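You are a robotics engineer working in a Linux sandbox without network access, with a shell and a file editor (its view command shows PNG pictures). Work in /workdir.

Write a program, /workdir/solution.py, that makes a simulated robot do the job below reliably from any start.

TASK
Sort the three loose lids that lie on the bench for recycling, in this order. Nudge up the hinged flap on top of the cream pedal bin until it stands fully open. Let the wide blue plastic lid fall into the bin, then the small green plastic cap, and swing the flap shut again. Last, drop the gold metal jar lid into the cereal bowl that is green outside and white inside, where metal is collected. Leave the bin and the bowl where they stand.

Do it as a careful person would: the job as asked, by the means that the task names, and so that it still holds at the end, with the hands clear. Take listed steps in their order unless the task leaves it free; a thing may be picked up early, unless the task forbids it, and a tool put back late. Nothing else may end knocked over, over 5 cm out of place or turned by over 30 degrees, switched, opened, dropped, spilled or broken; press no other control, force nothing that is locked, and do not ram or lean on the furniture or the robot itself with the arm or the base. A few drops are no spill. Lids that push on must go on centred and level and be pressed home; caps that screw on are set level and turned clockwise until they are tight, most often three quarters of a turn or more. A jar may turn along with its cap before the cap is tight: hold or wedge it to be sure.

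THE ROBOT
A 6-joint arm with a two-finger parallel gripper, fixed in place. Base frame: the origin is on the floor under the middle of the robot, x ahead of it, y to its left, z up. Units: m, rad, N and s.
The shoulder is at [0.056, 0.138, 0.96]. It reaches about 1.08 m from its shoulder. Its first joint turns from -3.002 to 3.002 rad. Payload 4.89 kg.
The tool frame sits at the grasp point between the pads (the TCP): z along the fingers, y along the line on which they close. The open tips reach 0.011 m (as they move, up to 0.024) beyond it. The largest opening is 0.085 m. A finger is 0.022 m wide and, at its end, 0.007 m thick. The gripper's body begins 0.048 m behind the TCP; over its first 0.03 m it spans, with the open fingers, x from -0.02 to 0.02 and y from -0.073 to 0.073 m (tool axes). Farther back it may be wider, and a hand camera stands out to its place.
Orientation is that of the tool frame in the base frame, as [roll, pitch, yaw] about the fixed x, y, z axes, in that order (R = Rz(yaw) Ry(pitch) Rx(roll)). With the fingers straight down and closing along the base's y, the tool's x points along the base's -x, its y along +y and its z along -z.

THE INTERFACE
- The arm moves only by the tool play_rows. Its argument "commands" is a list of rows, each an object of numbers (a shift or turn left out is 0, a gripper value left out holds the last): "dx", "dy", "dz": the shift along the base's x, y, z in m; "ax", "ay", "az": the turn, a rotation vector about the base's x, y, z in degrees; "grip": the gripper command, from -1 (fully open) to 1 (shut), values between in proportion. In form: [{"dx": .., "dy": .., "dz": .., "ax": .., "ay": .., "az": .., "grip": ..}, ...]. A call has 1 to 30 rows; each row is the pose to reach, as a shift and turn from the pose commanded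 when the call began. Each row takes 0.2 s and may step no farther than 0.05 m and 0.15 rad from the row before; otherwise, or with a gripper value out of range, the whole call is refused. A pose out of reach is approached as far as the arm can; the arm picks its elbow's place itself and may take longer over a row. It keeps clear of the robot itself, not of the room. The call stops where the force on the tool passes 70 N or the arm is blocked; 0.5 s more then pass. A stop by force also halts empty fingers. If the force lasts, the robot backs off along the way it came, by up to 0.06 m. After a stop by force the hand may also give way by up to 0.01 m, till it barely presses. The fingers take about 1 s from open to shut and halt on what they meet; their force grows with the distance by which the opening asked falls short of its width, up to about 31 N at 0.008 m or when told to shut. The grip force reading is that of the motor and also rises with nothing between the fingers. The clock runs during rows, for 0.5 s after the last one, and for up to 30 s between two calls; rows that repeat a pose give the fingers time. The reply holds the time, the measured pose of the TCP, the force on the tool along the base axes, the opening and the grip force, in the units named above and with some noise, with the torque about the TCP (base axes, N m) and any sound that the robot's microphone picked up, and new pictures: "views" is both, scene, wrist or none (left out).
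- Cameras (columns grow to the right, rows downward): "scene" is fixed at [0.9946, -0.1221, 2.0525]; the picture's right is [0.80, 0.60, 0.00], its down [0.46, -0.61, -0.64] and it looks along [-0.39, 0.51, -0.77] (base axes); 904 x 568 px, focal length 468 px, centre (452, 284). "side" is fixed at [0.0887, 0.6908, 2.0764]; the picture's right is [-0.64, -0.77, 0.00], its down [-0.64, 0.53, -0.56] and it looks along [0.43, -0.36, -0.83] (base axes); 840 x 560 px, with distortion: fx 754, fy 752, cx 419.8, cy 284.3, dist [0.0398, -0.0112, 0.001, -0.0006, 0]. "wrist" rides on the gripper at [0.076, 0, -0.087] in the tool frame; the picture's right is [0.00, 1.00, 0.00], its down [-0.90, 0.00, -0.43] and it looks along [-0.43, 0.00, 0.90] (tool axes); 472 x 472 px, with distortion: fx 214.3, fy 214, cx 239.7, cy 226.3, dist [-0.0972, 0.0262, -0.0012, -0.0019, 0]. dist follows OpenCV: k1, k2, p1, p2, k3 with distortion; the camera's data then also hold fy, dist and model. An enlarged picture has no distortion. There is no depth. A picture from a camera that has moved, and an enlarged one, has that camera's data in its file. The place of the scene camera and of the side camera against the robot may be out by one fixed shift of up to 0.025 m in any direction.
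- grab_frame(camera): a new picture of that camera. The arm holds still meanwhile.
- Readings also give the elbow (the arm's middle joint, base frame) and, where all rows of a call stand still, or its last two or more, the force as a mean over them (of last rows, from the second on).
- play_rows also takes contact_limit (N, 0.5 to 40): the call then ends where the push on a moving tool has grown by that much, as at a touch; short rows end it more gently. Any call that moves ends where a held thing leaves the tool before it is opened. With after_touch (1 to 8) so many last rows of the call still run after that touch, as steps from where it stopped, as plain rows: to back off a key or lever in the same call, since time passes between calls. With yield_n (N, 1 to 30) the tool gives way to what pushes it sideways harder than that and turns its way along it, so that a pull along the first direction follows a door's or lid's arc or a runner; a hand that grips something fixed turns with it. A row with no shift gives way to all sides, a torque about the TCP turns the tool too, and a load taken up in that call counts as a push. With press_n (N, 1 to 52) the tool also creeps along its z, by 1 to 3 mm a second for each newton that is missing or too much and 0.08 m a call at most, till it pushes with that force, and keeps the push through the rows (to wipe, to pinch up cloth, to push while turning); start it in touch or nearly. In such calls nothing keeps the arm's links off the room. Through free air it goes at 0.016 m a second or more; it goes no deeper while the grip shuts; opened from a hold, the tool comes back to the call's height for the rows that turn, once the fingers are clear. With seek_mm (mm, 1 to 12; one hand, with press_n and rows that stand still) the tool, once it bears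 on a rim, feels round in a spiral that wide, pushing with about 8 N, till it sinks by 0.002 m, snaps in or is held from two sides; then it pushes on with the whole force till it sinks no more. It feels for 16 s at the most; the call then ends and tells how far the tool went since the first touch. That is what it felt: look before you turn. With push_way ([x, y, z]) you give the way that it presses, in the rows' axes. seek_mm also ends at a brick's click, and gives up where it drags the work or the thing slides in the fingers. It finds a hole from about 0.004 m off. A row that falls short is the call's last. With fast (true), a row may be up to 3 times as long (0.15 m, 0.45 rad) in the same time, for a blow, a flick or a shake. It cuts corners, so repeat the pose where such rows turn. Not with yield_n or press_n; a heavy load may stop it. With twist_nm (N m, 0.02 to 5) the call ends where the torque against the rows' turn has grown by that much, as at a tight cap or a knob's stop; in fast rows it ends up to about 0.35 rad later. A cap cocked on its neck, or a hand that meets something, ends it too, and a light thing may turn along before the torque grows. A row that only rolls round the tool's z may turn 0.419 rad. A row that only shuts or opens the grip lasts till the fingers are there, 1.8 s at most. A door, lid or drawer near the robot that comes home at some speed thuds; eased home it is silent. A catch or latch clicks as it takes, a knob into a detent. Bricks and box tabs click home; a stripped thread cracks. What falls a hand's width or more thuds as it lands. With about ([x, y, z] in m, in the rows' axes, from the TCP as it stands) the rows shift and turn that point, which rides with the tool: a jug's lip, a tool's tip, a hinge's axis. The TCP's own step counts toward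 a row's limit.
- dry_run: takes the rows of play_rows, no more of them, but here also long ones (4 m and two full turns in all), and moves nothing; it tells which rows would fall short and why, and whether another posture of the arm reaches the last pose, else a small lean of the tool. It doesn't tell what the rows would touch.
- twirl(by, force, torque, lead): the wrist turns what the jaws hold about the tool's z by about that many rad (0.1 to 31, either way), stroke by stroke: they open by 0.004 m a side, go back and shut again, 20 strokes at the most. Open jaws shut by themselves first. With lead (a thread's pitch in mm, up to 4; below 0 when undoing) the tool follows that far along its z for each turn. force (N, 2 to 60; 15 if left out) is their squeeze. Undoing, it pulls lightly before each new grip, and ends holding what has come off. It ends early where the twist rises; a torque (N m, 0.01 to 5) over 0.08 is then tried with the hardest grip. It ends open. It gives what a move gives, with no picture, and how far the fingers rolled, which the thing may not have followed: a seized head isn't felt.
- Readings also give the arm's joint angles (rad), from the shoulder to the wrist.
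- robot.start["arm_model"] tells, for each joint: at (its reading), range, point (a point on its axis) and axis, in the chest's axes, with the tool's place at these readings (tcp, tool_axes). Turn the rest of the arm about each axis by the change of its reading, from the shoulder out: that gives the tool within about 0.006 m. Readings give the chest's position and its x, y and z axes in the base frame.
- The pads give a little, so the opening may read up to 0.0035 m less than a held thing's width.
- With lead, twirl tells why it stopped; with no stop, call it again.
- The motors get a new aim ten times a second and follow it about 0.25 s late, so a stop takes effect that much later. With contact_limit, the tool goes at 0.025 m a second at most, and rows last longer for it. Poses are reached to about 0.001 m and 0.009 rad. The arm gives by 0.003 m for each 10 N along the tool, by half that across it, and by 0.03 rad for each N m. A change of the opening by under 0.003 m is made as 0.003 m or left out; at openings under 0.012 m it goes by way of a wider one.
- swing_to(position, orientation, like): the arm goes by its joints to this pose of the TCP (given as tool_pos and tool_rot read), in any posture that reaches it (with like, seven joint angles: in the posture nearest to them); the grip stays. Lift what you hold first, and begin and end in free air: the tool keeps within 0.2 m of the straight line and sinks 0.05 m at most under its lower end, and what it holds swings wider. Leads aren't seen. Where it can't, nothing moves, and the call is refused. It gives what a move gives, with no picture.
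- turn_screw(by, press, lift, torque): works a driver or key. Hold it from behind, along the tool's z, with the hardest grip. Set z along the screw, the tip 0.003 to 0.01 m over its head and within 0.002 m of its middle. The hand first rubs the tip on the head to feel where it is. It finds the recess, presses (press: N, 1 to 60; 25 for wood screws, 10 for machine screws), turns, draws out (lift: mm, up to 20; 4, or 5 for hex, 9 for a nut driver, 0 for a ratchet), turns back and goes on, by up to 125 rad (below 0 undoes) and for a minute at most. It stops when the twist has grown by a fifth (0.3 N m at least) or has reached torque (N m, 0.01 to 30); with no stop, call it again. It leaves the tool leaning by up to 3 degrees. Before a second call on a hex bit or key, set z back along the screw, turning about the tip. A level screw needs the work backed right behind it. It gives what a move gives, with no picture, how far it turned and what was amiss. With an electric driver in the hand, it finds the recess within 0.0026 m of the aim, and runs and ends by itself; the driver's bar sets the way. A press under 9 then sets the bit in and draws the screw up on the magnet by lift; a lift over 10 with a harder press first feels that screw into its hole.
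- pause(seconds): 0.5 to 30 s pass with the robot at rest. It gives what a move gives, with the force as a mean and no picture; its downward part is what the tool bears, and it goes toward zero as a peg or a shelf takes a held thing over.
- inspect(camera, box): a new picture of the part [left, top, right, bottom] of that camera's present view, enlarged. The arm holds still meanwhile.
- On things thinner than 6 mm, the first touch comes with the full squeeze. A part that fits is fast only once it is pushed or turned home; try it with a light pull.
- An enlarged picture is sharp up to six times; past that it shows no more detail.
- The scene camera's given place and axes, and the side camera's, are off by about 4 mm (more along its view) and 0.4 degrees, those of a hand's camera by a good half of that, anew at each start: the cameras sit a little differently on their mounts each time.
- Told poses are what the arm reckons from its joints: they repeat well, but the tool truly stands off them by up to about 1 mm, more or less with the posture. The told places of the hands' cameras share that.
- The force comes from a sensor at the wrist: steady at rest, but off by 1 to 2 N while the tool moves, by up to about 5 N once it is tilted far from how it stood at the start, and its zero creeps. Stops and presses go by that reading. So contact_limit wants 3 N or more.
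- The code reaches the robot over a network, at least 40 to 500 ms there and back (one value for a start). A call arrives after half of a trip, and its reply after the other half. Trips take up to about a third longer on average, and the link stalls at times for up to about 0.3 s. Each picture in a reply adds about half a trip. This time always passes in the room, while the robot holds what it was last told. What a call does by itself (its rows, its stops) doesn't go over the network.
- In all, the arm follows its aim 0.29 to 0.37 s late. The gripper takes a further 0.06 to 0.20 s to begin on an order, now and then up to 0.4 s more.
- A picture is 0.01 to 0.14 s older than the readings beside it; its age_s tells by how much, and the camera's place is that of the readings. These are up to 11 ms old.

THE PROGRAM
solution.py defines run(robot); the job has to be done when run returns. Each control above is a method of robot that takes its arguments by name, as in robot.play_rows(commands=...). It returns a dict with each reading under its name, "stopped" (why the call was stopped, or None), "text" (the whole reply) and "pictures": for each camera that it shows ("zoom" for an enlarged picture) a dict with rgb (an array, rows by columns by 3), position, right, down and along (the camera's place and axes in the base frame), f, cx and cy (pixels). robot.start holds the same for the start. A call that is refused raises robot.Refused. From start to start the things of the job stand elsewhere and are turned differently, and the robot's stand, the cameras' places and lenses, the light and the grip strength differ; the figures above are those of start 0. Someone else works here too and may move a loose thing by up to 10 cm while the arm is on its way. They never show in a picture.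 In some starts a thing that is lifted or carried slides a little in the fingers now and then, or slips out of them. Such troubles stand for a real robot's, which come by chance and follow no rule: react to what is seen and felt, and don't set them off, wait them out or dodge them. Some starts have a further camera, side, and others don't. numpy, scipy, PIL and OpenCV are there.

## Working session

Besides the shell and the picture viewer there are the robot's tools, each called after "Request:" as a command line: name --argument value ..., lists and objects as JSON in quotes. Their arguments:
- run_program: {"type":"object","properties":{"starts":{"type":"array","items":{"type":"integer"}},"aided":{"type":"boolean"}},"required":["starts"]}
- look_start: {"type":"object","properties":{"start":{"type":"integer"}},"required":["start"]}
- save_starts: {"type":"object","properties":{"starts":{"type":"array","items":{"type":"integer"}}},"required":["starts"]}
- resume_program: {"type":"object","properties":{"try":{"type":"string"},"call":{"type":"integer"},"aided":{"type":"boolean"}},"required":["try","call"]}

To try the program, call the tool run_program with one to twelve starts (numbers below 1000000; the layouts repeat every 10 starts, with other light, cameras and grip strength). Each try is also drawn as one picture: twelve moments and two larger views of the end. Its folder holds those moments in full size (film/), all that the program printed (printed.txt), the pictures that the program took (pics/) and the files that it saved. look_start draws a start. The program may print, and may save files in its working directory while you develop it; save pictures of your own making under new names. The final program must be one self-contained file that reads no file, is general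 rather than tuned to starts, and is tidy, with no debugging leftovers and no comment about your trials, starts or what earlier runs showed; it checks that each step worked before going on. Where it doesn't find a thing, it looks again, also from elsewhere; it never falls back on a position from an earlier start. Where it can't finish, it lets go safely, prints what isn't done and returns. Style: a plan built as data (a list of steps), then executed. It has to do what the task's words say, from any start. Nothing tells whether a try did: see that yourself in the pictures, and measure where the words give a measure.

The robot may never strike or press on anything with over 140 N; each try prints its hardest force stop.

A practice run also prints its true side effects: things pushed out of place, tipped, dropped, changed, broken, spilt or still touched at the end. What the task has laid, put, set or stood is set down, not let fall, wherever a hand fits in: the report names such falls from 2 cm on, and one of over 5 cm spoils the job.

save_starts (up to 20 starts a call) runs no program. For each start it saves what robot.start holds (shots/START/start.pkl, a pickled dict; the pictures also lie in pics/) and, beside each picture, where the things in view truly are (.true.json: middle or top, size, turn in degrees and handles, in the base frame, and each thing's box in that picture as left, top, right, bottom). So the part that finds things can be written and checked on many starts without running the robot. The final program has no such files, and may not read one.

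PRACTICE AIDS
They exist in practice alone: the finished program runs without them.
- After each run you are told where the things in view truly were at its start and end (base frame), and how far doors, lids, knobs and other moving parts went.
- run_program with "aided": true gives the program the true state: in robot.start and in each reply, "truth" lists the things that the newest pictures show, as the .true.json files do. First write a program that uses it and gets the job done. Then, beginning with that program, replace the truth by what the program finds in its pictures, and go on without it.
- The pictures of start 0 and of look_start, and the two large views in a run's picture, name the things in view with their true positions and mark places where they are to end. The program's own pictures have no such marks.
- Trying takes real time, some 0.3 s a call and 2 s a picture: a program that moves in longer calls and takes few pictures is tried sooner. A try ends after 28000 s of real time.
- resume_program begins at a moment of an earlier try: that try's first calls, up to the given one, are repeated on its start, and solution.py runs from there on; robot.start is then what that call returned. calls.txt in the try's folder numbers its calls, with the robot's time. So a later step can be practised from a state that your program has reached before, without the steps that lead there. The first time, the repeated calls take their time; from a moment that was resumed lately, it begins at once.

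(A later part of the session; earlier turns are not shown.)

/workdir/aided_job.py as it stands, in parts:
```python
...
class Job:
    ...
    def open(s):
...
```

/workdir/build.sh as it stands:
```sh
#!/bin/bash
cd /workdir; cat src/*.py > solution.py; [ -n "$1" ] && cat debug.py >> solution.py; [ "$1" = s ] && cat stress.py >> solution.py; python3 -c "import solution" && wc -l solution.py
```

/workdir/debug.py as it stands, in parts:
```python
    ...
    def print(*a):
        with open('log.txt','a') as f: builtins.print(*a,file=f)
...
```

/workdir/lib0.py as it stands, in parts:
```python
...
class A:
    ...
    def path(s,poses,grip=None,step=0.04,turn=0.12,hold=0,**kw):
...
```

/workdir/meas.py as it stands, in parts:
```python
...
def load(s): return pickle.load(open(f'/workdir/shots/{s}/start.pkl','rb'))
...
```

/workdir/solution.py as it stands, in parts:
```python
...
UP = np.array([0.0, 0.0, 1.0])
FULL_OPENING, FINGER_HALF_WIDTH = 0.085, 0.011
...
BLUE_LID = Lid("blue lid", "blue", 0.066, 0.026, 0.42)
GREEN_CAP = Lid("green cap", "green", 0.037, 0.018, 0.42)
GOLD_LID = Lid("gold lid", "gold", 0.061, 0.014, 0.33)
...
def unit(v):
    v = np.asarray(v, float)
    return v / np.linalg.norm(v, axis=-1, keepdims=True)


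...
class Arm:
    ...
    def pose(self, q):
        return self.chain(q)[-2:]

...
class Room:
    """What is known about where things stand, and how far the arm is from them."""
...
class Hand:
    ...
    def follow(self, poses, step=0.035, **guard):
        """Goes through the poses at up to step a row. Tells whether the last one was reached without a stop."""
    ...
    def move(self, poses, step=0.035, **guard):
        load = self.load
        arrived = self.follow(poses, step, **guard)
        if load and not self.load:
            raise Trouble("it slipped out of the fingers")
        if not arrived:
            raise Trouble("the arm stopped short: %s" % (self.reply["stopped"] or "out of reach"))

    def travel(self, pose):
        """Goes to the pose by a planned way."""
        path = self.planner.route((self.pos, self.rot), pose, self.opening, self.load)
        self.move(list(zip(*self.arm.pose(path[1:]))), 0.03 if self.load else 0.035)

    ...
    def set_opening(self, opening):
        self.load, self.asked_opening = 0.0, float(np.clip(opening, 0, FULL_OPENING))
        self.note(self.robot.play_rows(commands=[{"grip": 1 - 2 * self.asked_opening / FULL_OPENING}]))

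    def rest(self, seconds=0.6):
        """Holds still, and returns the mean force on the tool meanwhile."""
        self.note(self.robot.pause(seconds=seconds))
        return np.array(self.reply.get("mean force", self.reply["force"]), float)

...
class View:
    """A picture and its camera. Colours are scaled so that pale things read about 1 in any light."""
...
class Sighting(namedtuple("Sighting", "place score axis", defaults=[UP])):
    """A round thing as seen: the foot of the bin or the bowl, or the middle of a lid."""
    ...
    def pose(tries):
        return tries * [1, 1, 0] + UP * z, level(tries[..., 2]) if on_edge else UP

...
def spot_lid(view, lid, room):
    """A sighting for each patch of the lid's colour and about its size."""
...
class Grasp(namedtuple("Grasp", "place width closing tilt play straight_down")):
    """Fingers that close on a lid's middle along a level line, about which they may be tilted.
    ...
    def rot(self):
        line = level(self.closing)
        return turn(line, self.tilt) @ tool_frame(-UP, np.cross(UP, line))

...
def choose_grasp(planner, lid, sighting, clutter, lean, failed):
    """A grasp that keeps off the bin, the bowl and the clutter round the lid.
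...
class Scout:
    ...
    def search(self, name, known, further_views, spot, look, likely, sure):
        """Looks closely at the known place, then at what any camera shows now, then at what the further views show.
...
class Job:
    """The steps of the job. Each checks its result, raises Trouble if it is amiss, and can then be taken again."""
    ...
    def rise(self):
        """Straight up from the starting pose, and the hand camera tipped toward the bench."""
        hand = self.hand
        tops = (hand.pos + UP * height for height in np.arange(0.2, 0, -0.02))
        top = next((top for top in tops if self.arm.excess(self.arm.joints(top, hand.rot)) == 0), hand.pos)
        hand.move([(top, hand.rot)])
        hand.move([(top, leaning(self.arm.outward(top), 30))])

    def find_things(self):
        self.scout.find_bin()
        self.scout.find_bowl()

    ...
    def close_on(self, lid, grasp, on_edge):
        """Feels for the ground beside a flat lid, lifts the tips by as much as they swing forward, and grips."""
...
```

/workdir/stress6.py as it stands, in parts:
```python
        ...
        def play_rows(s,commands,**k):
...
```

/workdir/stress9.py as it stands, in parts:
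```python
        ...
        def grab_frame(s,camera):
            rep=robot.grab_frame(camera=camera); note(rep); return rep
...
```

```bash
cd /workdir && for d in runs/03[0-4]_*; do echo "$d: $(cat $d/printed.txt | cut -c1-110 | tr '\n' '|')"; done; ls runs | cut -c1-3 | sort | uniq -c | tr '\n' ' '
```

```text
runs/030_start317: All steps are done.|
runs/031_start317: All steps are done.|
runs/032_start100: RESULT gold ([0.698, 0.489, 0.907], 0) ok [] ['mug 600mm -130deg']|RESULT gold ([0.941, 0.204, 0.907], 0) ok [] []|RESULT blue ([0.802, 0.453, 0.913], 0) ok [] ['mug 600mm -130deg']|RESULT blue ([1.137, 0.09, 0.93], 142) FAIL ['the blue lid is nowhere to be seen'] []|RESULT green ([0.961, 0.495, 0.92], 131) FAIL ['the green cap lies where the hand cannot', 'the green cap lies|RESULT green ([0.961, 0.495, 0.92], 131) FAIL ['the green cap lies where the hand cannot', 'the green cap lies|All steps are done.|
runs/032_start102: RESULT gold ([0.75, 0.502, 0.907], 0) ok [] ['mug 600mm -130deg']|RESULT gold ([0.802, 0.387, 0.907], 0) FAIL ['the gold lid is nowhere to be seen'] []|RESULT blue ([0.995, 0.387, 0.913], 0) FAIL ['the blue lid lies where the hand cannot ', 'the blue lid lies wh|RESULT blue ([0.995, 0.387, 0.913], 0) FAIL ['the blue lid lies where the hand cannot ', 'the blue lid lies wh|RESULT green ([1.004, 0.157, 0.909], 0) ok [] []|RESULT green ([1.117, 0.074, 0.909], 0) ok [] []|All steps are done.|
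runs/032_start105: RESULT gold ([0.879, 0.338, 0.907], 0) ok [] ['mug 600mm -130deg']|RESULT gold ([0.733, 0.4, 0.907], 0) ok [] ['cereal bowl 4mm -2deg']|RESULT blue ([1.08, 0.268, 0.913], 0) FAIL ['the blue lid is nowhere to be seen'] []|RESULT blue ([1.08, 0.268, 0.913], 0) FAIL ['the blue lid is nowhere to be seen'] []|RESULT green ([1.034, 0.186, 0.909], 180) ok [] ['mug 7mm 0deg']|RESULT green ([1.043, 0.134, 0.909], 180) ok [] []|All steps are done.|
runs/032_start107: RESULT gold ([0.818, 0.25, 0.907], 0) ok [] ['mug 600mm -130deg']|RESULT gold ([1.01, 0.301, 0.907], 0) FAIL ['the arm stopped short: stopped in row 16', 'the arm stopped short|RESULT blue ([0.778, 0.382, 0.913], 180) ok [] ['mug 604mm 123deg']|RESULT blue ([0.891, 0.512, 0.913], 180) FAIL ['the fingers closed to 0.052 m, not on th', 'the fingers closed|RESULT green ([1.005, -0.047, 0.909], 180) ok [] ['mug 604mm 123deg']|RESULT green ([0.837, 0.303, 0.909], 180) ok [] ['cereal bowl 9mm 0deg']|All steps are done.|
runs/033_start101: RESULT gold ([0.532, -0.599, 0.931], 83) ok [] [] 0.081|RESULT gold ([0.681, -0.943, 0.92], 152) FAIL ['the gold lid lies where the hand cannot ', 'the gold lid lies |All steps are done.|
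runs/033_start102: RESULT gold ([0.956, 0.196, 0.907], 180) ok [] [] 0.239|RESULT gold ([0.762, 0.423, 0.907], 180) ok [] [] 0.110|RESULT gold ([0.848, 0.329, 0.907], 0) ok [] [] 0.093|RESULT gold ([0.741, 0.199, 0.907], 0) ok [] [] 0.256|RESULT gold ([0.913, 0.296, 0.907], 180) ok [] [] 0.130|RESULT gold ([0.874, 0.326, 0.907], 0) ok [] [] 0.093|All steps are done.|
runs/033_start104: RESULT gold ([0.696, 0.37, 0.907], 180) ok [] [] 0.119|RESULT gold ([0.831, 0.248, 0.931], 97) FAIL ['the fingers closed to 0.047 m, not on th', 'the fingers closed |All steps are done.|
runs/033_start106: RESULT gold ([0.882, -0.479, 0.93], 67) FAIL ['the gold lid is no longer in front of th', 'the gold lid is now|All steps are done.|
runs/033_start108: RESULT gold ([0.913, 0.212, 0.907], 0) ok [] [] 0.236|RESULT gold ([0.796, 0.32, 0.907], 180) ok [] [] 0.172|RESULT gold ([0.835, 0.441, 0.975], 180) FAIL ['the gold lid is nowhere to be seen'] [] 0.077|All steps are done.|
runs/034_start110: All steps are done.|3 ok; []|
runs/034_start111: All steps are done.|3 ok; []|
runs/034_start113: 1 ok; ['green from [0.59, -0.13, 1.12] -> [0.37, -0.28, 0.01] t180']|
runs/034_start116: All steps are done.|2 ok; ['gold from [0.94, -0.41, 1.08] -> [0.94, -0.41, 0.92] t0']|
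runs/034_start118: All steps are done.|3 ok; []|
runs/034_start119: All steps are done.|3 ok; []|
      1 002       1 003       1 004       1 005       1 006       1 007       9 008       1 010       6 011       4 012       4 013       2 014       2 015      10 016       8 017       5 018       2 019       4 020       6 021      10 022       6 023      10 024       6 025       2 026       1 027      10 028       1 030       1 031       4 032       5 033       6 034      10 035      10 036 
```

```bash
cd /workdir && for s in 531 533 535 539; do echo $s; sed -n 78,87p runs/036_start$s/calls.txt | tr '\n' ';'; echo; done
cat > probe_lift.py <<'E'
import numpy as np
from scipy.spatial.transform import Rotation
def run(robot):
    def show(r):
        p=np.array(r['tool_pos']); R=Rotation.from_euler('xyz',r['tool_rot']).as_matrix()
        caps=[t for t in r.get('truth',[]) if t['name']=='lid' and max(t['size'])<.045]
        s=''
        if caps:
            c=np.array(caps[0].get('centre',caps[0].get('middle')))
            s='cap-tcp base %s tool %s tilt %s'%(np.round((c-p)*1000,1).tolist(),np.round((c-p)@R*1000,1).tolist(),caps[0].get('tilt'))
        print('%.1f z %.3f w %.4f f %.1f %s %s'%(r['time_s'],p[2],r['width'],r['grasp_force'],s,(r['stopped'] or '')[:70]))
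        return R
    R=show(robot.grab_frame(camera='wrist')); print(np.round(R,2).tolist())
    for i in range(8):
        r=robot.play_rows(commands=[{'dz':.015},{'dz':.03}],views='wrist'); show(r)
        if r['stopped']: break
E
cp probe_lift.py solution.py
```

```text
531
78 173.9 s play_rows;79 176.6 s play_rows;80 177.9 s play_rows;81 179.7 s play_rows;82 181.6 s play_rows;83 188.5 s play_rows;84 191.3 s pause;85 193.3 s play_rows;86 199.2 s play_rows;87 199.5 s grab_frame;
533
78 157.3 s grab_frame;79 158.5 s play_rows;80 162.1 s play_rows;81 165.4 s play_rows;82 166.6 s play_rows;83 168.2 s play_rows;84 170.4 s play_rows;85 175.7 s play_rows;86 178.3 s pause;87 180.3 s play_rows;
535
78 153.0 s play_rows;79 155.8 s play_rows;80 156.9 s play_rows;81 158.5 s play_rows;82 160.2 s play_rows;83 166.8 s play_rows;84 169.4 s pause;85 171.4 s play_rows;86 177.0 s play_rows;87 177.1 s grab_frame;
539
78 151.4 s play_rows;79 153.6 s play_rows;80 154.8 s play_rows;81 156.4 s play_rows;82 158.2 s play_rows;83 164.3 s play_rows;84 166.9 s pause;85 168.7 s play_rows;86 172.3 s play_rows;87 175.5 s play_rows;
```

Request:
resume_program --try "036_start533" --call 83 --aided true

```text
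start 533: the program crashed; ended at 169 s after 1 calls; force stops 0; side effects: cooking oil bottle/cap is still touched; picture: runs/037_start533/film.png
truly, at the start (base frame, m): pedal bin lid middle [0.674, 0.132, 1.263], turned to -0.0 degrees (shut 0.0, open 94.0); lid middle [0.73, -0.35, 0.913], turned -90.0 degrees; pedal bin middle [0.674, 0.131, 1.072], turned 176.0 degrees; lid middle [0.69, -0.15, 0.909], turned -90.0 degrees; lid middle [0.73, -0.25, 0.907], turned -90.0 degrees; cereal bowl middle [0.927, -0.249, 0.934], turned 66.0 degrees; pedal middle [0.684, 0.281, 0.939], turned to -0.0 degrees (shut 0.0, open 6.0)
truly, at the end (base frame, m): pedal bin lid middle [0.664, -0.017, 1.374], turned to 94.0 degrees (shut 0.0, open 94.0); lid middle [0.681, 0.141, 0.937], turned -49.0 degrees; pedal bin middle [0.674, 0.131, 1.072], turned 176.0 degrees; lid middle [0.691, -0.149, 0.909], turned -89.0 degrees; lid middle [0.73, -0.25, 0.907], turned -90.0 degrees; cereal bowl middle [0.927, -0.249, 0.934], turned 66.0 degrees; mug middle [0.9, 0.12, 0.947], turned -120.0 degrees; mug middle [0.91, -0.48, 0.947], turned 110.0 degrees; kitchen scale tare button middle [1.114, -0.245, 0.919], slid to -0.0 (shut 0.0, open 0.002)
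truly, parts that move: pedal bin lid turns from 0 (shut) to 94 (open) degrees: -0 at the start, -0 to 94 on the way, 94 at the end; pedal turns from 0 (shut) to 6 (open) degrees: -0 at the start, -0 to -0 on the way, -0 at the end; kitchen scale tare button slides from 0 (shut) to 2 (open) mm: -0 at the start, -0 to -0 on the way, -0 at the end; kettle lid turns from 0 (shut) to 82 (open) degrees: -0 at the start, -0 to -0 on the way, -0 at the end; cutlery drawer slides from 0 (shut) to 380 (open) mm: 0.1 at the start, 0.1 to 0.1 on the way, 0.1 at the end; towel drawer slides from 0 (shut) to 380 (open) mm: 0 at the start, 0 to 0 on the way, 0 at the end
Traceback (most recent call last):
  File "solution.py", line 13, in run
    R=show(robot.grab_frame(camera='wrist')); print(np.round(R,2).tolist())
  File "solution.py", line 5, in show
    p=np.array(r['tool_pos']); R=Rotation.from_euler('xyz',r['tool_rot']).as_matrix()
               ~^^^^^^^^^^^^
KeyError: 'tool_pos'
```

Request:
resume_program --try "036_start535" --call 81 --aided true

```text
start 535: the program crashed; ended at 159 s after 1 calls; force stops 0; side effects: cooking oil bottle/cap is still touched; picture: runs/038_start535/film.png
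truly, at the start (base frame, m): pedal bin lid middle [0.404, 0.533, 1.263], turned to -0.0 degrees (shut 0.0, open 94.0); lid middle [0.87, 0.163, 0.913], turned -45.0 degrees; pedal bin middle [0.405, 0.532, 1.072], turned -138.0 degrees; lid middle [0.7, 0.276, 0.909], turned -45.0 degrees; lid middle [0.799, 0.233, 0.907], turned -45.0 degrees; cereal bowl middle [0.81, 0.447, 0.934], turned 88.0 degrees
truly, at the end (base frame, m): pedal bin lid middle [0.504, 0.422, 1.374], turned to 94.0 degrees (shut 0.0, open 94.0); lid middle [0.394, 0.555, 0.937], turned 7.0 degrees; pedal bin middle [0.405, 0.532, 1.072], turned -138.0 degrees; lid middle [0.7, 0.276, 0.909], turned -45.0 degrees; lid middle [0.799, 0.233, 0.907], turned -45.0 degrees; cereal bowl middle [0.81, 0.447, 0.934], turned 88.0 degrees; mug middle [0.658, 0.615, 0.947], turned -75.0 degrees; mug middle [1.089, 0.198, 0.947], turned 155.0 degrees; kitchen scale tare button middle [1.067, 0.508, 0.919], slid to -0.0 (shut 0.0, open 0.002)
truly, parts that move: pedal bin lid turns from 0 (shut) to 94 (open) degrees: -0 at the start, -0 to 94 on the way, 94 at the end; kettle lid turns from 0 (shut) to 82 (open) degrees: -0 at the start, -0 to -0 on the way, -0 at the end; kitchen scale tare button slides from 0 (shut) to 2 (open) mm: -0 at the start, -0 to -0 on the way, -0 at the end; towel drawer slides from 0 (shut) to 380 (open) mm: 0 at the start, 0 to 0 on the way, 0 at the end; toaster browning dial turns from 0 (shut) to 250 (open) degrees: 100 at the start, 100 to 100 on the way, 100 at the end; cutlery drawer slides from 0 (shut) to 380 (open) mm: 0.1 at the start, 0.1 to 0.1 on the way, 0.1 at the end
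Traceback (most recent call last):
  File "solution.py", line 13, in run
    R=show(robot.grab_frame(camera='wrist')); print(np.round(R,2).tolist())
  File "solution.py", line 5, in show
    p=np.array(r['tool_pos']); R=Rotation.from_euler('xyz',r['tool_rot']).as_matrix()
               ~^^^^^^^^^^^^
KeyError: 'tool_pos'
```

Request:
resume_program --try "036_start539" --call 81 --aided true

```text
start 539: the program crashed; ended at 157 s after 1 calls; force stops 0; side effects: cooking oil bottle/cap is still touched; picture: runs/039_start539/film.png
truly, at the start (base frame, m): pedal bin lid middle [0.445, 0.517, 1.263], turned to -0.0 degrees (shut 0.0, open 94.0); lid middle [0.799, 0.163, 0.913], turned -45.0 degrees; pedal bin middle [0.445, 0.516, 1.072], turned -135.0 degrees; lid middle [0.629, 0.276, 0.909], turned -45.0 degrees; lid middle [0.728, 0.233, 0.907], turned -45.0 degrees; cereal bowl middle [0.849, 0.438, 0.934], turned 42.0 degrees
truly, at the end (base frame, m): pedal bin lid middle [0.55, 0.412, 1.374], turned to 94.0 degrees (shut 0.0, open 94.0); lid middle [0.434, 0.532, 0.937], turned 2.0 degrees; pedal bin middle [0.445, 0.516, 1.072], turned -135.0 degrees; lid middle [0.63, 0.276, 0.909], turned -45.0 degrees; lid middle [0.728, 0.233, 0.907], turned -45.0 degrees; cereal bowl middle [0.849, 0.438, 0.934], turned 42.0 degrees; mug middle [0.587, 0.615, 0.947], turned -75.0 degrees; towel drawer middle [0.489, 0.552, 0.746], slid to 0.0 (shut 0.0, open 0.38); cutlery drawer middle [0.948, 0.093, 0.746], slid to 0.0001 (shut 0.0, open 0.38); mug middle [1.018, 0.198, 0.947], turned 155.0 degrees; kitchen scale tare button middle [0.996, 0.508, 0.919], slid to -0.0 (shut 0.0, open 0.002)
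truly, parts that move: pedal bin lid turns from 0 (shut) to 94 (open) degrees: -0 at the start, -0 to 94 on the way, 94 at the end; kettle lid turns from 0 (shut) to 82 (open) degrees: -0 at the start, -0 to -0 on the way, -0 at the end; kitchen scale tare button slides from 0 (shut) to 2 (open) mm: -0 at the start, -0 to -0 on the way, -0 at the end; toaster lever slides from 0 (shut) to 76 (open) mm: -0 at the start, -0 to -0 on the way, -0 at the end; cutlery drawer slides from 0 (shut) to 380 (open) mm: 0.1 at the start, 0.1 to 0.1 on the way, 0.1 at the end; towel drawer slides from 0 (shut) to 380 (open) mm: 0 at the start, 0 to 0 on the way, 0 at the end
Traceback (most recent call last):
  File "solution.py", line 13, in run
    R=show(robot.grab_frame(camera='wrist')); print(np.round(R,2).tolist())
  File "solution.py", line 5, in show
    p=np.array(r['tool_pos']); R=Rotation.from_euler('xyz',r['tool_rot']).as_matrix()
               ~^^^^^^^^^^^^
KeyError: 'tool_pos'
```

```bash
cd /workdir && ./build.sh && md5sum solution.py
```

```text
1279 solution.py
33d05232226310bfd66222e8c808c384  solution.py
```

```bash
cd /workdir && sed -i "s/R=show(robot.grab_frame(camera='wrist'))/R=show(robot.play_rows(commands=[{'dz':0}],views='wrist'))/" probe_lift.py && cp probe_lift.py solution.py
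```

```text
(no output)
```

Request:
resume_program --try "036_start533" --call 83 --aided true

```text
start 533: the program ran to its end; ended at 173 s after 4 calls; force stops 0; side effects: none; picture: runs/040_start533/film.png
truly, at the start (base frame, m): pedal bin lid middle [0.674, 0.132, 1.263], turned to -0.0 degrees (shut 0.0, open 94.0); lid middle [0.73, -0.35, 0.913], turned -90.0 degrees; pedal bin middle [0.674, 0.131, 1.072], turned 176.0 degrees; lid middle [0.69, -0.15, 0.909], turned -90.0 degrees; lid middle [0.73, -0.25, 0.907], turned -90.0 degrees; cereal bowl middle [0.927, -0.249, 0.934], turned 66.0 degrees; pedal middle [0.684, 0.281, 0.939], turned to -0.0 degrees (shut 0.0, open 6.0)
truly, at the end (base frame, m): pedal bin lid middle [0.664, -0.017, 1.374], turned to 94.0 degrees (shut 0.0, open 94.0); pedal bin middle [0.674, 0.131, 1.072], turned 176.0 degrees; lid middle [0.697, -0.155, 0.909], turned -89.0 degrees; lid middle [0.73, -0.25, 0.907], turned -90.0 degrees; cereal bowl middle [0.927, -0.249, 0.934], turned 66.0 degrees; mug middle [0.9, 0.12, 0.947], turned -120.0 degrees; mug middle [0.91, -0.48, 0.947], turned 110.0 degrees; kitchen scale tare button middle [1.114, -0.245, 0.919], slid to -0.0 (shut 0.0, open 0.002)
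truly, parts that move: pedal bin lid turns from 0 (shut) to 94 (open) degrees: -0 at the start, -0 to 94 on the way, 94 at the end; pedal turns from 0 (shut) to 6 (open) degrees: -0 at the start, -0 to -0 on the way, -0 at the end; kitchen scale tare button slides from 0 (shut) to 2 (open) mm: -0 at the start, -0 to -0 on the way, -0 at the end
169.3 z 0.923 w 0.0360 f 27.5 cap-tcp base [4.5, -5.0, -14.5] tool [-7.7, 0.7, 14.0] tilt 0 
[[0.44, -0.67, 0.6], [-0.4, -0.74, -0.54], [0.81, -0.0, -0.59]]
170.6 z 0.953 w 0.0360 f 27.9 cap-tcp base [4.8, -4.8, -14.2] tool [-7.5, 0.3, 13.9] tilt 0 
171.8 z 0.983 w 0.0360 f 27.5 cap-tcp base [5.4, -4.1, -14.2] tool [-7.5, -0.6, 13.8] tilt 0 
173.2 z 1.013 w 0.0231 f 0.2 cap-tcp base [10.2, -9.9, -103.4] tool [-75.0, 0.5, 72.5] tilt 0 stopped in row 2: the held thing left the tool; the commanded pose is
```

Request:
resume_program --try "036_start535" --call 81 --aided true

```text
start 535: the program ran to its end; ended at 170 s after 9 calls; force stops 0; side effects: cooking oil bottle/cap is still touched; picture: runs/041_start535/film.png
truly, at the start (base frame, m): pedal bin lid middle [0.404, 0.533, 1.263], turned to -0.0 degrees (shut 0.0, open 94.0); lid middle [0.87, 0.163, 0.913], turned -45.0 degrees; pedal bin middle [0.405, 0.532, 1.072], turned -138.0 degrees; lid middle [0.7, 0.276, 0.909], turned -45.0 degrees; lid middle [0.799, 0.233, 0.907], turned -45.0 degrees; cereal bowl middle [0.81, 0.447, 0.934], turned 88.0 degrees
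truly, at the end (base frame, m): pedal bin lid middle [0.504, 0.422, 1.374], turned to 94.0 degrees (shut 0.0, open 94.0); pedal bin middle [0.405, 0.532, 1.072], turned -138.0 degrees; lid middle [0.7, 0.276, 1.149], turned -45.0 degrees; lid middle [0.799, 0.233, 0.907], turned -45.0 degrees; cereal bowl middle [0.81, 0.447, 0.934], turned 88.0 degrees; mug middle [0.658, 0.615, 0.947], turned -75.0 degrees
truly, parts that move: pedal bin lid turns from 0 (shut) to 94 (open) degrees: -0 at the start, -0 to 94 on the way, 94 at the end; kitchen scale tare button slides from 0 (shut) to 2 (open) mm: -0 at the start, -0 to -0 on the way, -0 at the end
159.5 z 0.925 w 0.0364 f 30.8 cap-tcp base [12.4, 8.1, -16.0] tool [-4.3, -0.7, 21.4] tilt 0 
[[0.5, 0.5, 0.7], [0.3, -0.86, 0.41], [0.81, 0.0, -0.58]]
160.8 z 0.956 w 0.0364 f 30.6 cap-tcp base [12.6, 7.9, -16.5] tool [-4.7, -0.5, 21.7] tilt 0 
162.0 z 0.985 w 0.0364 f 30.9 cap-tcp base [12.1, 8.0, -16.1] tool [-4.6, -0.8, 21.2] tilt 0 
163.2 z 1.016 w 0.0364 f 30.7 cap-tcp base [13.1, 8.0, -15.5] tool [-3.6, -0.3, 21.5] tilt 0 
164.5 z 1.045 w 0.0364 f 30.9 cap-tcp base [13.0, 7.8, -15.9] tool [-4.0, -0.2, 21.6] tilt 0 
165.7 z 1.075 w 0.0364 f 30.9 cap-tcp base [12.8, 7.7, -16.0] tool [-4.2, -0.2, 21.5] tilt 0 
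167.0 z 1.105 w 0.0364 f 31.2 cap-tcp base [12.5, 8.0, -15.5] tool [-3.9, -0.6, 21.1] tilt 0 
168.2 z 1.135 w 0.0364 f 30.9 cap-tcp base [12.9, 7.8, -16.4] tool [-4.5, -0.2, 21.8] tilt 0 
169.5 z 1.165 w 0.0364 f 30.5 cap-tcp base [12.4, 7.7, -16.1] tool [-4.5, -0.4, 21.3] tilt 0
```

Request:
resume_program --try "036_start539" --call 81 --aided true

```text
start 539: the program ran to its end; ended at 167 s after 9 calls; force stops 0; side effects: cooking oil bottle/cap is still touched; picture: runs/042_start539/film.png
truly, at the start (base frame, m): pedal bin lid middle [0.445, 0.517, 1.263], turned to -0.0 degrees (shut 0.0, open 94.0); lid middle [0.799, 0.163, 0.913], turned -45.0 degrees; pedal bin middle [0.445, 0.516, 1.072], turned -135.0 degrees; lid middle [0.629, 0.276, 0.909], turned -45.0 degrees; lid middle [0.728, 0.233, 0.907], turned -45.0 degrees; cereal bowl middle [0.849, 0.438, 0.934], turned 42.0 degrees
truly, at the end (base frame, m): pedal bin lid middle [0.55, 0.412, 1.374], turned to 94.0 degrees (shut 0.0, open 94.0); pedal bin middle [0.445, 0.516, 1.072], turned -135.0 degrees; lid middle [0.63, 0.276, 1.149], turned -45.0 degrees; lid middle [0.728, 0.233, 0.907], turned -45.0 degrees; cereal bowl middle [0.849, 0.438, 0.934], turned 42.0 degrees; mug middle [0.587, 0.615, 0.947], turned -75.0 degrees
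truly, parts that move: pedal bin lid turns from 0 (shut) to 94 (open) degrees: -0 at the start, -0 to 94 on the way, 94 at the end; towel drawer slides from 0 (shut) to 380 (open) mm: 0 at the start, 0 to 0 on the way, 0 at the end; cutlery drawer slides from 0 (shut) to 380 (open) mm: 0.1 at the start, 0.1 to 0.1 on the way, 0.1 at the end; kitchen scale tare button slides from 0 (shut) to 2 (open) mm: -0 at the start, -0 to -0 on the way, -0 at the end
157.3 z 0.926 w 0.0364 f 31.2 cap-tcp base [7.7, -1.0, -17.2] tool [-9.4, 0.1, 16.3] tilt 0 
[[0.58, -0.11, 0.81], [-0.06, -0.99, -0.09], [0.81, 0.0, -0.58]]
158.6 z 0.957 w 0.0364 f 31.8 cap-tcp base [7.3, -1.2, -17.6] tool [-10.0, 0.4, 16.3] tilt 0 
159.8 z 0.986 w 0.0364 f 31.4 cap-tcp base [7.4, -1.1, -17.0] tool [-9.4, 0.3, 16.0] tilt 0 
161.0 z 1.016 w 0.0364 f 31.6 cap-tcp base [7.3, -0.8, -17.0] tool [-9.5, -0.0, 15.9] tilt 0 
162.3 z 1.046 w 0.0364 f 32.1 cap-tcp base [7.4, -0.1, -16.8] tool [-9.3, -0.7, 15.8] tilt 0 
163.5 z 1.076 w 0.0364 f 31.5 cap-tcp base [7.7, -1.1, -17.7] tool [-9.8, 0.2, 16.7] tilt 0 
164.7 z 1.106 w 0.0364 f 31.8 cap-tcp base [7.6, -0.9, -17.1] tool [-9.4, 0.0, 16.2] tilt 0 
165.9 z 1.137 w 0.0364 f 31.9 cap-tcp base [7.5, -1.0, -17.5] tool [-9.8, 0.2, 16.4] tilt 0 
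167.2 z 1.166 w 0.0364 f 32.0 cap-tcp base [7.5, -0.9, -16.8] tool [-9.2, 0.0, 16.0] tilt 0
```

```bash
cd /workdir && ./build.sh && md5sum solution.py
```

```text
1279 solution.py
33d05232226310bfd66222e8c808c384  solution.py
```

```bash
cd /workdir && python3 - <<'E'
import json,glob
f=sorted(glob.glob('runs/041_start535/pics/*.json'))[:3]; print(f)
import pickle
fs=sorted(glob.glob('shots/*/pics/*wrist*.true.json')); print(fs[:2]); print(open(sorted(glob.glob('shots/*/pics/*scene*.true.json'))[0]).read()[:1500])
E
cat > probe_hold.py <<'E'


# ---- dev only: how well do different grips hold during a plain lift?
def run(robot):
    import builtins
    job=Job(robot); hand,room=job.hand,job.room
    out=open('hold.txt','w'); T={}
    def take(r):
        for t in r.get('truth',[]):
            if t['name']=='lid':
                for lid in (BLUE_LID,GREEN_CAP,GOLD_LID):
                    if abs(lid.diameter-max(t['size']))<.002: T[lid]=t
            elif t['name'] in('pedal bin','cereal bowl','pedal bin lid'): T[t['name']]=t
    def look(cams=('wrist',)):
        for c in cams: take(robot.grab_frame(camera=c))
    take(robot.start); job.rise(); job.find_things(); look(('scene',))
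    class Free:
        def met_by(s,c,r): return np.zeros(len(c))
    def rel(lid): return (np.array(T[lid]['centre'])-hand.pos)@hand.rot*1000
    rng=np.random.default_rng(int(robot.start['pictures']['scene']['rgb'][::7,::7].sum())%9973)
    order=[]
    for _ in range(ROUNDS): order+=[KINDS[i] for i in rng.permutation(len(KINDS))]
    lost=0
    for n,(lid,lean,deep) in enumerate(order):
        try:
            if lid not in T: look(('scene','wrist'))
            if lid not in T: continue
            p=np.array(T[lid]['centre'])
            if abs(p[2]-.9-lid.height/2)>.003: continue
            g=choose_grasp(job.planner,lid,Sighting(p,1),Free(),lean,[])
            h=g.rot[:,2]*[1,1,0]
            if np.linalg.norm(h)>.1: g=g._replace(place=p+unit(h)*deep)
            above=g.pose(Grasp.BACK,Grasp.RISE)
            hand.set_opening(g.opening)
            if np.linalg.norm(hand.pos-above[0])>.0: hand.travel(above)
            hand.move([g.pose(Grasp.BACK)],.02)
            job.close_on(lid,g,False); look(); r0=rel(lid); low=(hand.pos,hand.rot); R=hand.rot; t0=hand.reply['time_s']
            hand.follow([(hand.pos+UP*.33,hand.rot)],.015)
            if hand.load:
                look(); r1=rel(lid); d=r1-r0
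                s='held d_tool %s d_base %s tilt %s'%(np.round(d,1).tolist(),np.round(R@d,1).tolist(),T[lid].get('tilt'))
                hand.follow([(low[0]+UP*.025,low[1])],.03)
                hand.follow([low],.004,contact_limit=5)
                if not hand.load: s+=' LOST on way down'
                hand.set_opening(g.opening)
                hand.follow([(hand.pos+UP*.2,hand.rot)],.03); look()
            else:
                z=hand.pos[2]-low[0][2]; hand.set_opening(FULL_OPENING); hand.rest(2.); T.pop(lid); look(('wrist','scene'))
                s='LOST by %.2f up, moved %s tilt %s'%(z,np.round((np.array(T[lid]['centre'])-p)*1000).tolist() if lid in T else None,T.get(lid,{}).get('tilt'))
                hand.follow([(hand.pos+UP*max(0,.22-z),hand.rot)],.03)
            builtins.print(n,lid.colour,g.tilt,deep,'at',np.round(r0,1).tolist(),'zdir',np.round(R[:,2],2).tolist(),s,file=out,flush=True)
        except (Trouble,robot.Refused) as e:
            builtins.print(n,lid.colour,'trouble',e,file=out,flush=True); hand.follow([(hand.pos+UP*.1,hand.rot)],.03); hand.set_opening(FULL_OPENING); look(('wrist','scene'))
KINDS=[(GREEN_CAP,54,0),(GREEN_CAP,0,0),(BLUE_LID,54,0)]
ROUNDS=3
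E
cat src/*.py probe_hold.py > solution.py
```

```text
['runs/041_start535/pics/104_wrist.json', 'runs/041_start535/pics/105_wrist.json', 'runs/041_start535/pics/106_wrist.json']
['shots/0/pics/000_wrist.true.json', 'shots/1/pics/000_wrist.true.json']
{"time_s": 0.0, "things": [{"name": "pedal bin lid", "centre": [0.48, 0.482, 1.263], "handles": [[0.384, 0.578, 1.251]], "moves": "turns", "axis": [0.71, 0.71, 0.0], "pivot": [0.569, 0.392, 1.249], "now": -0.0, "shut_open": [0.0, 94.0], "box": [375, 197, 482, 279]}, {"name": "lid", "centre": [0.834, 0.127, 0.913], "size": [0.066, 0.065, 0.026], "yaw": -45.0, "tilt": 0, "foot_top_z": [0.9, 0.926], "box": [445, 486, 474, 520]}, {"name": "pedal bin", "centre": [0.481, 0.481, 1.072], "size": [0.25, 0.25, 0.345], "yaw": -135.0, "tilt": 0, "foot_top_z": [0.9, 1.245], "box": [378, 248, 481, 361]}, {"name": "lid", "centre": [0.665, 0.24, 0.909], "size": [0.037, 0.037, 0.018], "yaw": -45.0, "tilt": 0, "foot_top_z": [0.9, 0.918], "box": [424, 413, 438, 430]}, {"name": "lid", "centre": [0.764, 0.198, 0.907], "size": [0.061, 0.061, 0.014], "yaw": -45.0, "tilt": 0, "foot_top_z": [0.9, 0.914], "box": [440, 446, 465, 473]}, {"name": "cereal bowl", "centre": [0.938, 0.351, 0.934], "size": [0.15, 0.148, 0.068], "yaw": 68.0, "tilt": 0, "foot_top_z": [0.9, 0.968], "box": [520, 411, 585, 476]}]}
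```

Request:
run_program --starts '[423,533,535,539]' --aided true

```text
start 423: the program ran to its end; ended at 312 s after 159 calls; force stops 0; side effects: none; picture: runs/043_start423/film.png
truly, at the start (base frame, m): pedal bin lid middle [0.674, 0.132, 1.263], turned to -0.0 degrees (shut 0.0, open 94.0); lid middle [0.73, -0.35, 0.913], turned -90.0 degrees; pedal bin middle [0.674, 0.131, 1.072], turned 176.0 degrees; lid middle [0.69, -0.15, 0.909], turned -90.0 degrees; lid middle [0.73, -0.25, 0.907], turned -90.0 degrees; cereal bowl middle [0.927, -0.249, 0.934], turned 66.0 degrees; pedal middle [0.684, 0.281, 0.939], turned to -0.0 degrees (shut 0.0, open 6.0)
truly, at the end (base frame, m): pedal bin lid middle [0.674, 0.132, 1.263], turned to -0.0 degrees (shut 0.0, open 94.0); lid middle [0.731, -0.347, 0.913], turned -83.0 degrees; pedal bin middle [0.674, 0.131, 1.072], turned 176.0 degrees; lid middle [0.714, -0.119, 0.909], turned -92.0 degrees; lid middle [0.73, -0.25, 0.907], turned -90.0 degrees; cereal bowl middle [0.927, -0.249, 0.934], turned 66.0 degrees; mug middle [0.91, -0.48, 0.947], turned 110.0 degrees; sink stopper middle [1.06, -0.43, 0.917], turned -90.0 degrees; teaspoon middle [0.7, -0.7, 0.907], turned -90.0 degrees; kitchen scale tare button middle [1.114, -0.245, 0.919], slid to -0.0 (shut 0.0, open 0.002)
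truly, parts that move: pedal bin lid turns from 0 (shut) to 94 (open) degrees: -0 at the start, -0 to -0 on the way, -0 at the end; pedal turns from 0 (shut) to 6 (open) degrees: -0 at the start, -0 to -0 on the way, -0 at the end; kitchen scale tare button slides from 0 (shut) to 2 (open) mm: -0 at the start, -0 to -0 on the way, -0 at the end; kettle lid turns from 0 (shut) to 82 (open) degrees: -0 at the start, -0 to -0 on the way, -0 at the end; towel drawer slides from 0 (shut) to 380 (open) mm: 0 at the start, 0 to 0 on the way, 0 at the end

start 533: the program ran to its end; ended at 329 s after 160 calls; force stops 0; side effects: none; picture: runs/043_start533/film.png
truly, at the start (base frame, m): pedal bin lid middle [0.674, 0.132, 1.263], turned to -0.0 degrees (shut 0.0, open 94.0); lid middle [0.73, -0.35, 0.913], turned -90.0 degrees; pedal bin middle [0.674, 0.131, 1.072], turned 176.0 degrees; lid middle [0.69, -0.15, 0.909], turned -90.0 degrees; lid middle [0.73, -0.25, 0.907], turned -90.0 degrees; cereal bowl middle [0.927, -0.249, 0.934], turned 66.0 degrees; pedal middle [0.684, 0.281, 0.939], turned to -0.0 degrees (shut 0.0, open 6.0)
truly, at the end (base frame, m): pedal bin lid middle [0.674, 0.132, 1.263], turned to -0.0 degrees (shut 0.0, open 94.0); lid middle [0.729, -0.347, 0.913], turned -83.0 degrees; pedal bin middle [0.674, 0.131, 1.072], turned 176.0 degrees; lid middle [0.685, -0.16, 0.909], turned -93.0 degrees; lid middle [0.73, -0.25, 0.907], turned -90.0 degrees; cereal bowl middle [0.927, -0.249, 0.934], turned 66.0 degrees; mug middle [0.9, 0.12, 0.947], turned -120.0 degrees
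truly, parts that move: pedal bin lid turns from 0 (shut) to 94 (open) degrees: -0 at the start, -0 to -0 on the way, -0 at the end; pedal turns from 0 (shut) to 6 (open) degrees: -0 at the start, -0 to -0 on the way, -0 at the end; kitchen scale tare button slides from 0 (shut) to 2 (open) mm: -0 at the start, -0 to -0 on the way, -0 at the end; kettle lid turns from 0 (shut) to 82 (open) degrees: -0 at the start, -0 to -0 on the way, -0 at the end

start 535: the program ran to its end; ended at 279 s after 143 calls; force stops 0; side effects: none; picture: runs/043_start535/film.png
truly, at the start (base frame, m): pedal bin lid middle [0.404, 0.533, 1.263], turned to -0.0 degrees (shut 0.0, open 94.0); lid middle [0.87, 0.163, 0.913], turned -45.0 degrees; pedal bin middle [0.405, 0.532, 1.072], turned -138.0 degrees; lid middle [0.7, 0.276, 0.909], turned -45.0 degrees; lid middle [0.799, 0.233, 0.907], turned -45.0 degrees; cereal bowl middle [0.81, 0.447, 0.934], turned 88.0 degrees
truly, at the end (base frame, m): pedal bin lid middle [0.404, 0.533, 1.263], turned to -0.0 degrees (shut 0.0, open 94.0); lid middle [0.795, 0.129, 0.933], turned -55.0 degrees; pedal bin middle [0.405, 0.532, 1.072], turned -138.0 degrees; lid middle [0.699, 0.276, 0.909], turned -32.0 degrees; lid middle [0.799, 0.233, 0.907], turned -45.0 degrees; cereal bowl middle [0.81, 0.447, 0.934], turned 88.0 degrees; mug middle [0.658, 0.615, 0.947], turned -75.0 degrees
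truly, parts that move: pedal bin lid turns from 0 (shut) to 94 (open) degrees: -0 at the start, -0 to -0 on the way, -0 at the end; kettle lid turns from 0 (shut) to 82 (open) degrees: -0 at the start, -0 to -0 on the way, -0 at the end; kitchen scale tare button slides from 0 (shut) to 2 (open) mm: -0 at the start, -0 to -0 on the way, -0 at the end; towel drawer slides from 0 (shut) to 380 (open) mm: 0 at the start, 0 to 0 on the way, 0 at the end

start 539: the program ran to its end; ended at 178 s after 93 calls; force stops 0; side effects: cooking oil bottle/cap on the floor; picture: runs/043_start539/film.png
truly, at the start (base frame, m): pedal bin lid middle [0.445, 0.517, 1.263], turned to -0.0 degrees (shut 0.0, open 94.0); lid middle [0.799, 0.163, 0.913], turned -45.0 degrees; pedal bin middle [0.445, 0.516, 1.072], turned -135.0 degrees; lid middle [0.629, 0.276, 0.909], turned -45.0 degrees; lid middle [0.728, 0.233, 0.907], turned -45.0 degrees; cereal bowl middle [0.849, 0.438, 0.934], turned 42.0 degrees
truly, at the end (base frame, m): pedal bin lid middle [0.445, 0.517, 1.263], turned to -0.0 degrees (shut 0.0, open 94.0); lid middle [0.797, 0.166, 0.913], turned -37.0 degrees; pedal bin middle [0.445, 0.516, 1.072], turned -135.0 degrees; lid middle [0.006, 1.037, 0.018], turned -29.0 degrees; lid middle [0.728, 0.233, 0.907], turned -45.0 degrees; cereal bowl middle [0.849, 0.438, 0.934], turned 42.0 degrees; mug middle [1.018, 0.198, 0.947], turned 155.0 degrees; sink stopper middle [1.089, 0.339, 0.917], turned -45.0 degrees; cutlery drawer middle [0.948, 0.093, 0.746], slid to 0.0001 (shut 0.0, open 0.38); teaspoon middle [1.025, -0.106, 0.907], turned -45.0 degrees
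truly, parts that move: pedal bin lid turns from 0 (shut) to 94 (open) degrees: -0 at the start, -0 to -0 on the way, -0 at the end; kettle lid turns from 0 (shut) to 82 (open) degrees: -0 at the start, -0 to -0 on the way, -0 at the end; kitchen scale tare button slides from 0 (shut) to 2 (open) mm: -0 at the start, -0 to -0 on the way, -0 at the end; towel drawer slides from 0 (shut) to 380 (open) mm: 0 at the start, 0 to 0 on the way, 0 at the end; cutlery drawer slides from 0 (shut) to 380 (open) mm: 0.1 at the start, 0.1 to 0.1 on the way, 0.1 at the end
```

```bash
cd /workdir && ./build.sh && tail -n 20 runs/043_*/hold.txt
```

```text
1279 solution.py
==> runs/043_start423/hold.txt <==
0 blue 54 0 at [-2.6, 0.4, 11.8] zdir [0.48, -0.65, -0.59] held d_tool [-0.9, -0.5, -1.2] d_base [-0.5, 1.5, -0.1] tilt 1
1 green 54 0 at [-5.7, 0.7, 19.4] zdir [0.6, -0.54, -0.59] held d_tool [0.1, -0.9, 0.3] d_base [0.8, 0.5, -0.1] tilt 0
2 green 0 0 at [0.2, 0.2, 16.4] zdir [0.0, 0.0, -1.0] held d_tool [0.2, 0.3, -0.2] d_base [-0.0, 0.4, 0.2] tilt 0
3 green 0 0 at [-0.1, 0.4, 16.6] zdir [0.0, 0.0, -1.0] held d_tool [0.7, -1.0, 0.3] d_base [-1.1, -0.5, -0.3] tilt 0
4 green 54 0 at [-5.0, -0.3, 20.3] zdir [0.61, -0.54, -0.58] held d_tool [-0.0, 0.2, -0.2] d_base [-0.3, -0.0, 0.1] tilt 0
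5 blue 54 0 at [-3.1, -0.1, 10.8] zdir [0.48, -0.65, -0.59] held d_tool [0.7, 0.5, 0.1] d_base [-0.1, -0.7, 0.5] tilt 0
6 green 54 0 at [-5.7, 0.4, 19.3] zdir [0.6, -0.54, -0.59] held d_tool [-0.3, 0.1, 0.1] d_base [-0.1, -0.0, -0.3] tilt 0
7 green 0 0 at [0.0, 0.1, 16.6] zdir [-0.0, -0.01, -1.0] LOST by 0.10 up, moved [22.0, 31.0, 0.0] tilt 0
8 blue 54 0 at [-2.6, 0.1, 11.5] zdir [0.47, -0.65, -0.59] held d_tool [0.2, -0.4, -0.4] d_base [0.2, 0.4, 0.4] tilt 0

==> runs/043_start533/hold.txt <==
0 blue 54 0 at [-3.2, 0.4, 12.0] zdir [0.47, -0.65, -0.59] held d_tool [-0.1, -0.6, -0.3] d_base [0.3, 0.6, 0.1] tilt 0
1 green 0 0 at [0.4, -0.4, 16.8] zdir [0.0, -0.0, -1.0] held d_tool [2.0, 0.1, 11.2] d_base [-1.7, 1.1, -11.2] tilt 0
2 green 54 0 at [-6.1, -0.2, 20.2] zdir [0.6, -0.54, -0.59] held d_tool [-0.1, 0.1, -0.3] d_base [-0.3, 0.2, 0.1] tilt 0
3 green 0 0 at [0.8, -0.4, 17.3] zdir [0.0, -0.0, -1.0] held d_tool [-0.7, 0.4, -0.2] d_base [0.8, -0.0, 0.2] tilt 0
4 blue 54 0 at [-2.7, -0.7, 12.7] zdir [0.48, -0.65, -0.59] held d_tool [0.5, 0.2, -0.6] d_base [-0.3, -0.0, 0.7] tilt 0
5 green 54 0 at [-6.3, -0.5, 19.6] zdir [0.6, -0.54, -0.59] held d_tool [0.5, 0.3, 0.5] d_base [0.3, -0.7, 0.1] tilt 0
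6 blue 54 0 at [-2.7, -0.7, 12.1] zdir [0.47, -0.66, -0.59] held d_tool [-1.6, 0.1, -1.3] d_base [-1.2, 1.6, -0.5] tilt 1
7 green 54 0 at [-6.4, -0.5, 19.7] zdir [0.6, -0.54, -0.59] held d_tool [0.2, 0.5, 0.1] d_base [-0.2, -0.5, 0.1] tilt 0
8 green 0 0 at [-0.7, 0.2, 17.2] zdir [-0.0, -0.0, -1.0] held d_tool [-0.4, -0.3, 0.1] d_base [0.2, -0.5, -0.1] tilt 0 LOST on way down

==> runs/043_start535/hold.txt <==
0 green 0 0 at [0.0, 0.2, 17.0] zdir [-0.0, 0.0, -1.0] held d_tool [-0.0, -0.2, 0.7] d_base [0.1, -0.2, -0.7] tilt 0
1 blue 54 0 at [-2.4, -0.2, 12.3] zdir [0.77, 0.25, -0.59] held d_tool [-0.5, -0.3, -0.3] d_base [-0.6, 0.1, -0.2] tilt 0 LOST on way down
2 green 54 0 at [-5.7, 0.2, 20.1] zdir [0.7, 0.4, -0.59] held d_tool [-0.4, -0.1, -0.3] d_base [-0.5, -0.1, -0.1] tilt 0
3 green 54 0 at [-5.6, -0.3, 20.2] zdir [0.7, 0.4, -0.59] held d_tool [-0.2, 0.5, -0.6] d_base [-0.3, -0.8, 0.2] tilt 0
4 blue 54 0 at [-2.8, 0.0, 11.9] zdir [0.77, 0.25, -0.59] LOST by 0.33 up, moved [-32.0, -16.0, 20.0] tilt 90
5 green 0 0 at [0.7, 0.0, 17.3] zdir [0.0, -0.01, -1.0] held d_tool [-0.4, -0.2, 0.3] d_base [0.5, -0.1, -0.3] tilt 0
6 green 0 0 at [0.5, -0.2, 17.1] zdir [-0.0, 0.0, -1.0] held d_tool [-0.7, -0.2, 1.0] d_base [0.7, 0.0, -1.0] tilt 6
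7 green 54 0 at [-5.6, -0.5, 19.6] zdir [0.7, 0.41, -0.58] held d_tool [0.1, 0.3, 0.7] d_base [0.7, 0.0, -0.3] tilt 0

==> runs/043_start539/hold.txt <==
0 green 0 0 at [-0.1, 0.1, 17.5] zdir [-0.0, 0.0, -1.0] held d_tool [-1.2, 0.5, 0.2] d_base [0.9, 0.9, -0.2] tilt 0
1 blue 54 0 at [-3.3, -1.0, 12.3] zdir [0.77, 0.25, -0.59] held d_tool [-0.1, 0.0, 0.6] d_base [0.4, 0.1, -0.4] tilt 0
2 green 54 0 at [-6.0, -0.1, 20.1] zdir [0.7, 0.4, -0.59] LOST by 0.16 up, moved [-470.0, 674.0, -891.0] tilt 90
3 blue 54 0 at [-3.0, -0.8, 12.6] zdir [0.77, 0.25, -0.59] held d_tool [0.1, -0.2, 0.4] d_base [0.3, 0.3, -0.2] tilt 0
6 blue 54 0 at [-3.6, -0.8, 12.9] zdir [0.77, 0.25, -0.59] held d_tool [-0.3, -0.1, -1.1] d_base [-1.1, -0.2, 0.4] tilt 0
```

```bash
cd /workdir && cat > slips2.py <<'E'
import glob,re,numpy as np
for f in sorted(glob.glob('runs/*/log.txt')):
    if f[5:8]<'011': continue
    L=open(f).read().split('\n'); g=None
    for i,l in enumerate(L):
        m=re.search(r'choose_grasp (\[.*\]) w(\S+) cl(\S+) tilt(\S+)',l)
        if m: g=m.groups()
        m=re.search(r'(\S+) grip (\[.*\]) (\S+)',l)
        if m and g and abs(float(m.group(3))-float(g[1]))<.005:
            nxt=next((x for x in L[i+1:] if x.strip()),''); real='left the tool; the' in nxt or ('stopped in row' in nxt and 'left' in nxt)
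            if real:
                q=np.array(eval(re.search(r'\[[^]]*\]',nxt).group(0))); p=np.array(eval(g[0]))
                n=next((re.search(r'choose_grasp (\[.*\]) w(\S+)',x) for x in L[i+1:] if 'choose_grasp' in x),None)
                r=np.array(eval(n.group(1))) if n else None
                print(f[5:-8],g[1],'tilt',g[3],'up %.2f'%(q[2]-p[2]),'moved %.3f z %.3f w %s'%(np.hypot(*(r-q)[:2]),r[2],n.group(2)) if n else 'gone')
E
python3 slips2.py; cat lib.py | head -40
python3 - <<'E'
import sys,glob,json,cv2,numpy as np,re
sys.path.insert(0,'/workdir')
import solution as S
def view(f):
    d=json.load(open(f[:-4]+'.json')); d=dict(d.get('camera',d)) if isinstance(d.get('camera'),dict) else d
    d['rgb']=cv2.imread(f)[...,::-1]; return S.View(d,.9)
room=S.Room(); room.bench=.9
for run,lid in (('035_start423',S.GREEN_CAP),('035_start424',S.BLUE_LID),('035_start426',S.GREEN_CAP),('035_start427',S.GOLD_LID),('035_start428',S.GOLD_LID),('036_start531',S.GREEN_CAP),('036_start533',S.GREEN_CAP),('036_start535',S.GREEN_CAP),('036_start539',S.GREEN_CAP)):
    out=[]
    for f in sorted(glob.glob(f'/workdir/runs/{run}/pics/*wrist.png'))[4:]:
        v=view(f); s=max(S.spot_lid(v,lid,room),key=lambda s:s.score,default=None)
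        if s and s.score>.42 and v.eye[2]<1.15: out.append('%s %s%s'%(f[-13:-10],np.round(s.place[:2],3).tolist(),'E' if s.on_edge else '')+' cam%d'%np.degrees(np.arccos(-v.axes[2][2])))
    print(run,lid.colour,out)
E
```

```text
011_start22 0.037 tilt 0 up 0.51 gone
013_start3 0.066 tilt 0 up 0.22 moved 0.003 z 0.913 w 0.066
014_start3 0.066 tilt 0 up 0.10 moved 0.018 z 0.914 w 0.066
016_start41 0.061 tilt -18 up 0.22 moved 0.036 z 0.907 w 0.061
016_start45 0.037 tilt 36 up 0.36 moved 0.039 z 0.913 w 0.037
016_start47 0.066 tilt 36 up 0.35 moved 0.131 z 0.915 w 0.066
018_start3 0.037 tilt 54 up 0.07 moved 0.034 z 0.909 w 0.037
018_start3 0.037 tilt 36 up 0.34 moved 0.030 z 0.909 w 0.037
018_start5 0.066 tilt 54 up 0.35 moved 0.009 z 0.909 w 0.066
023_start204 0.037 tilt 54 up 0.18 moved 0.007 z 0.911 w 0.037
024_start100 0.037 tilt 54 up 0.21 moved 0.067 z 0.912 w 0.037
024_start100 0.037 tilt -18 up 0.24 moved 0.009 z 0.912 w 0.037
024_start101 0.066 tilt 36 up 0.23 gone
027_start113 0.037 tilt 54 up 0.14 moved 0.022 z 0.908 w 0.037
032_start100 0.061 tilt -18 up 0.18 moved 0.008 z 0.910 w 0.061
import glob
for _f in sorted(glob.glob('/workdir/src/[0-6]*.py')): exec(compile(open(_f).read(),_f,'exec'))
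LIDS=(BLUE_LID,GREEN_CAP,GOLD_LID)
035_start423 green ['098 [0.691, -0.149] cam28', '123 [0.66, -0.135] cam28', '145 [0.659, -0.107] cam10']
035_start424 blue ['071 [0.869, 0.093] cam28', '101 [0.878, 0.088] cam43']
035_start426 green ['090 [0.687, -0.299] cam28', '114 [0.611, -0.208] cam43']
035_start427 gold ['101 [0.768, 0.199] cam28', '145 [0.759, 0.201] cam43', '174 [0.817, 0.221] cam43']
035_start428 gold ['095 [0.803, 0.234] cam28', '138 [0.797, 0.235] cam43', '165 [0.854, 0.248] cam43']
036_start531 green ['097 [0.383, -0.453] cam28', '123 [0.379, -0.452] cam10']
036_start533 green ['098 [0.692, -0.149] cam28', '125 [0.665, -0.105] cam28', '146 [0.652, -0.101] cam43']
036_start535 green ['095 [0.698, 0.274] cam28', '121 [0.687, 0.29] cam28']
036_start539 green ['095 [0.634, 0.276] cam28', '120 [0.621, 0.28] cam10', '141 [0.619, 0.285] cam43']
```

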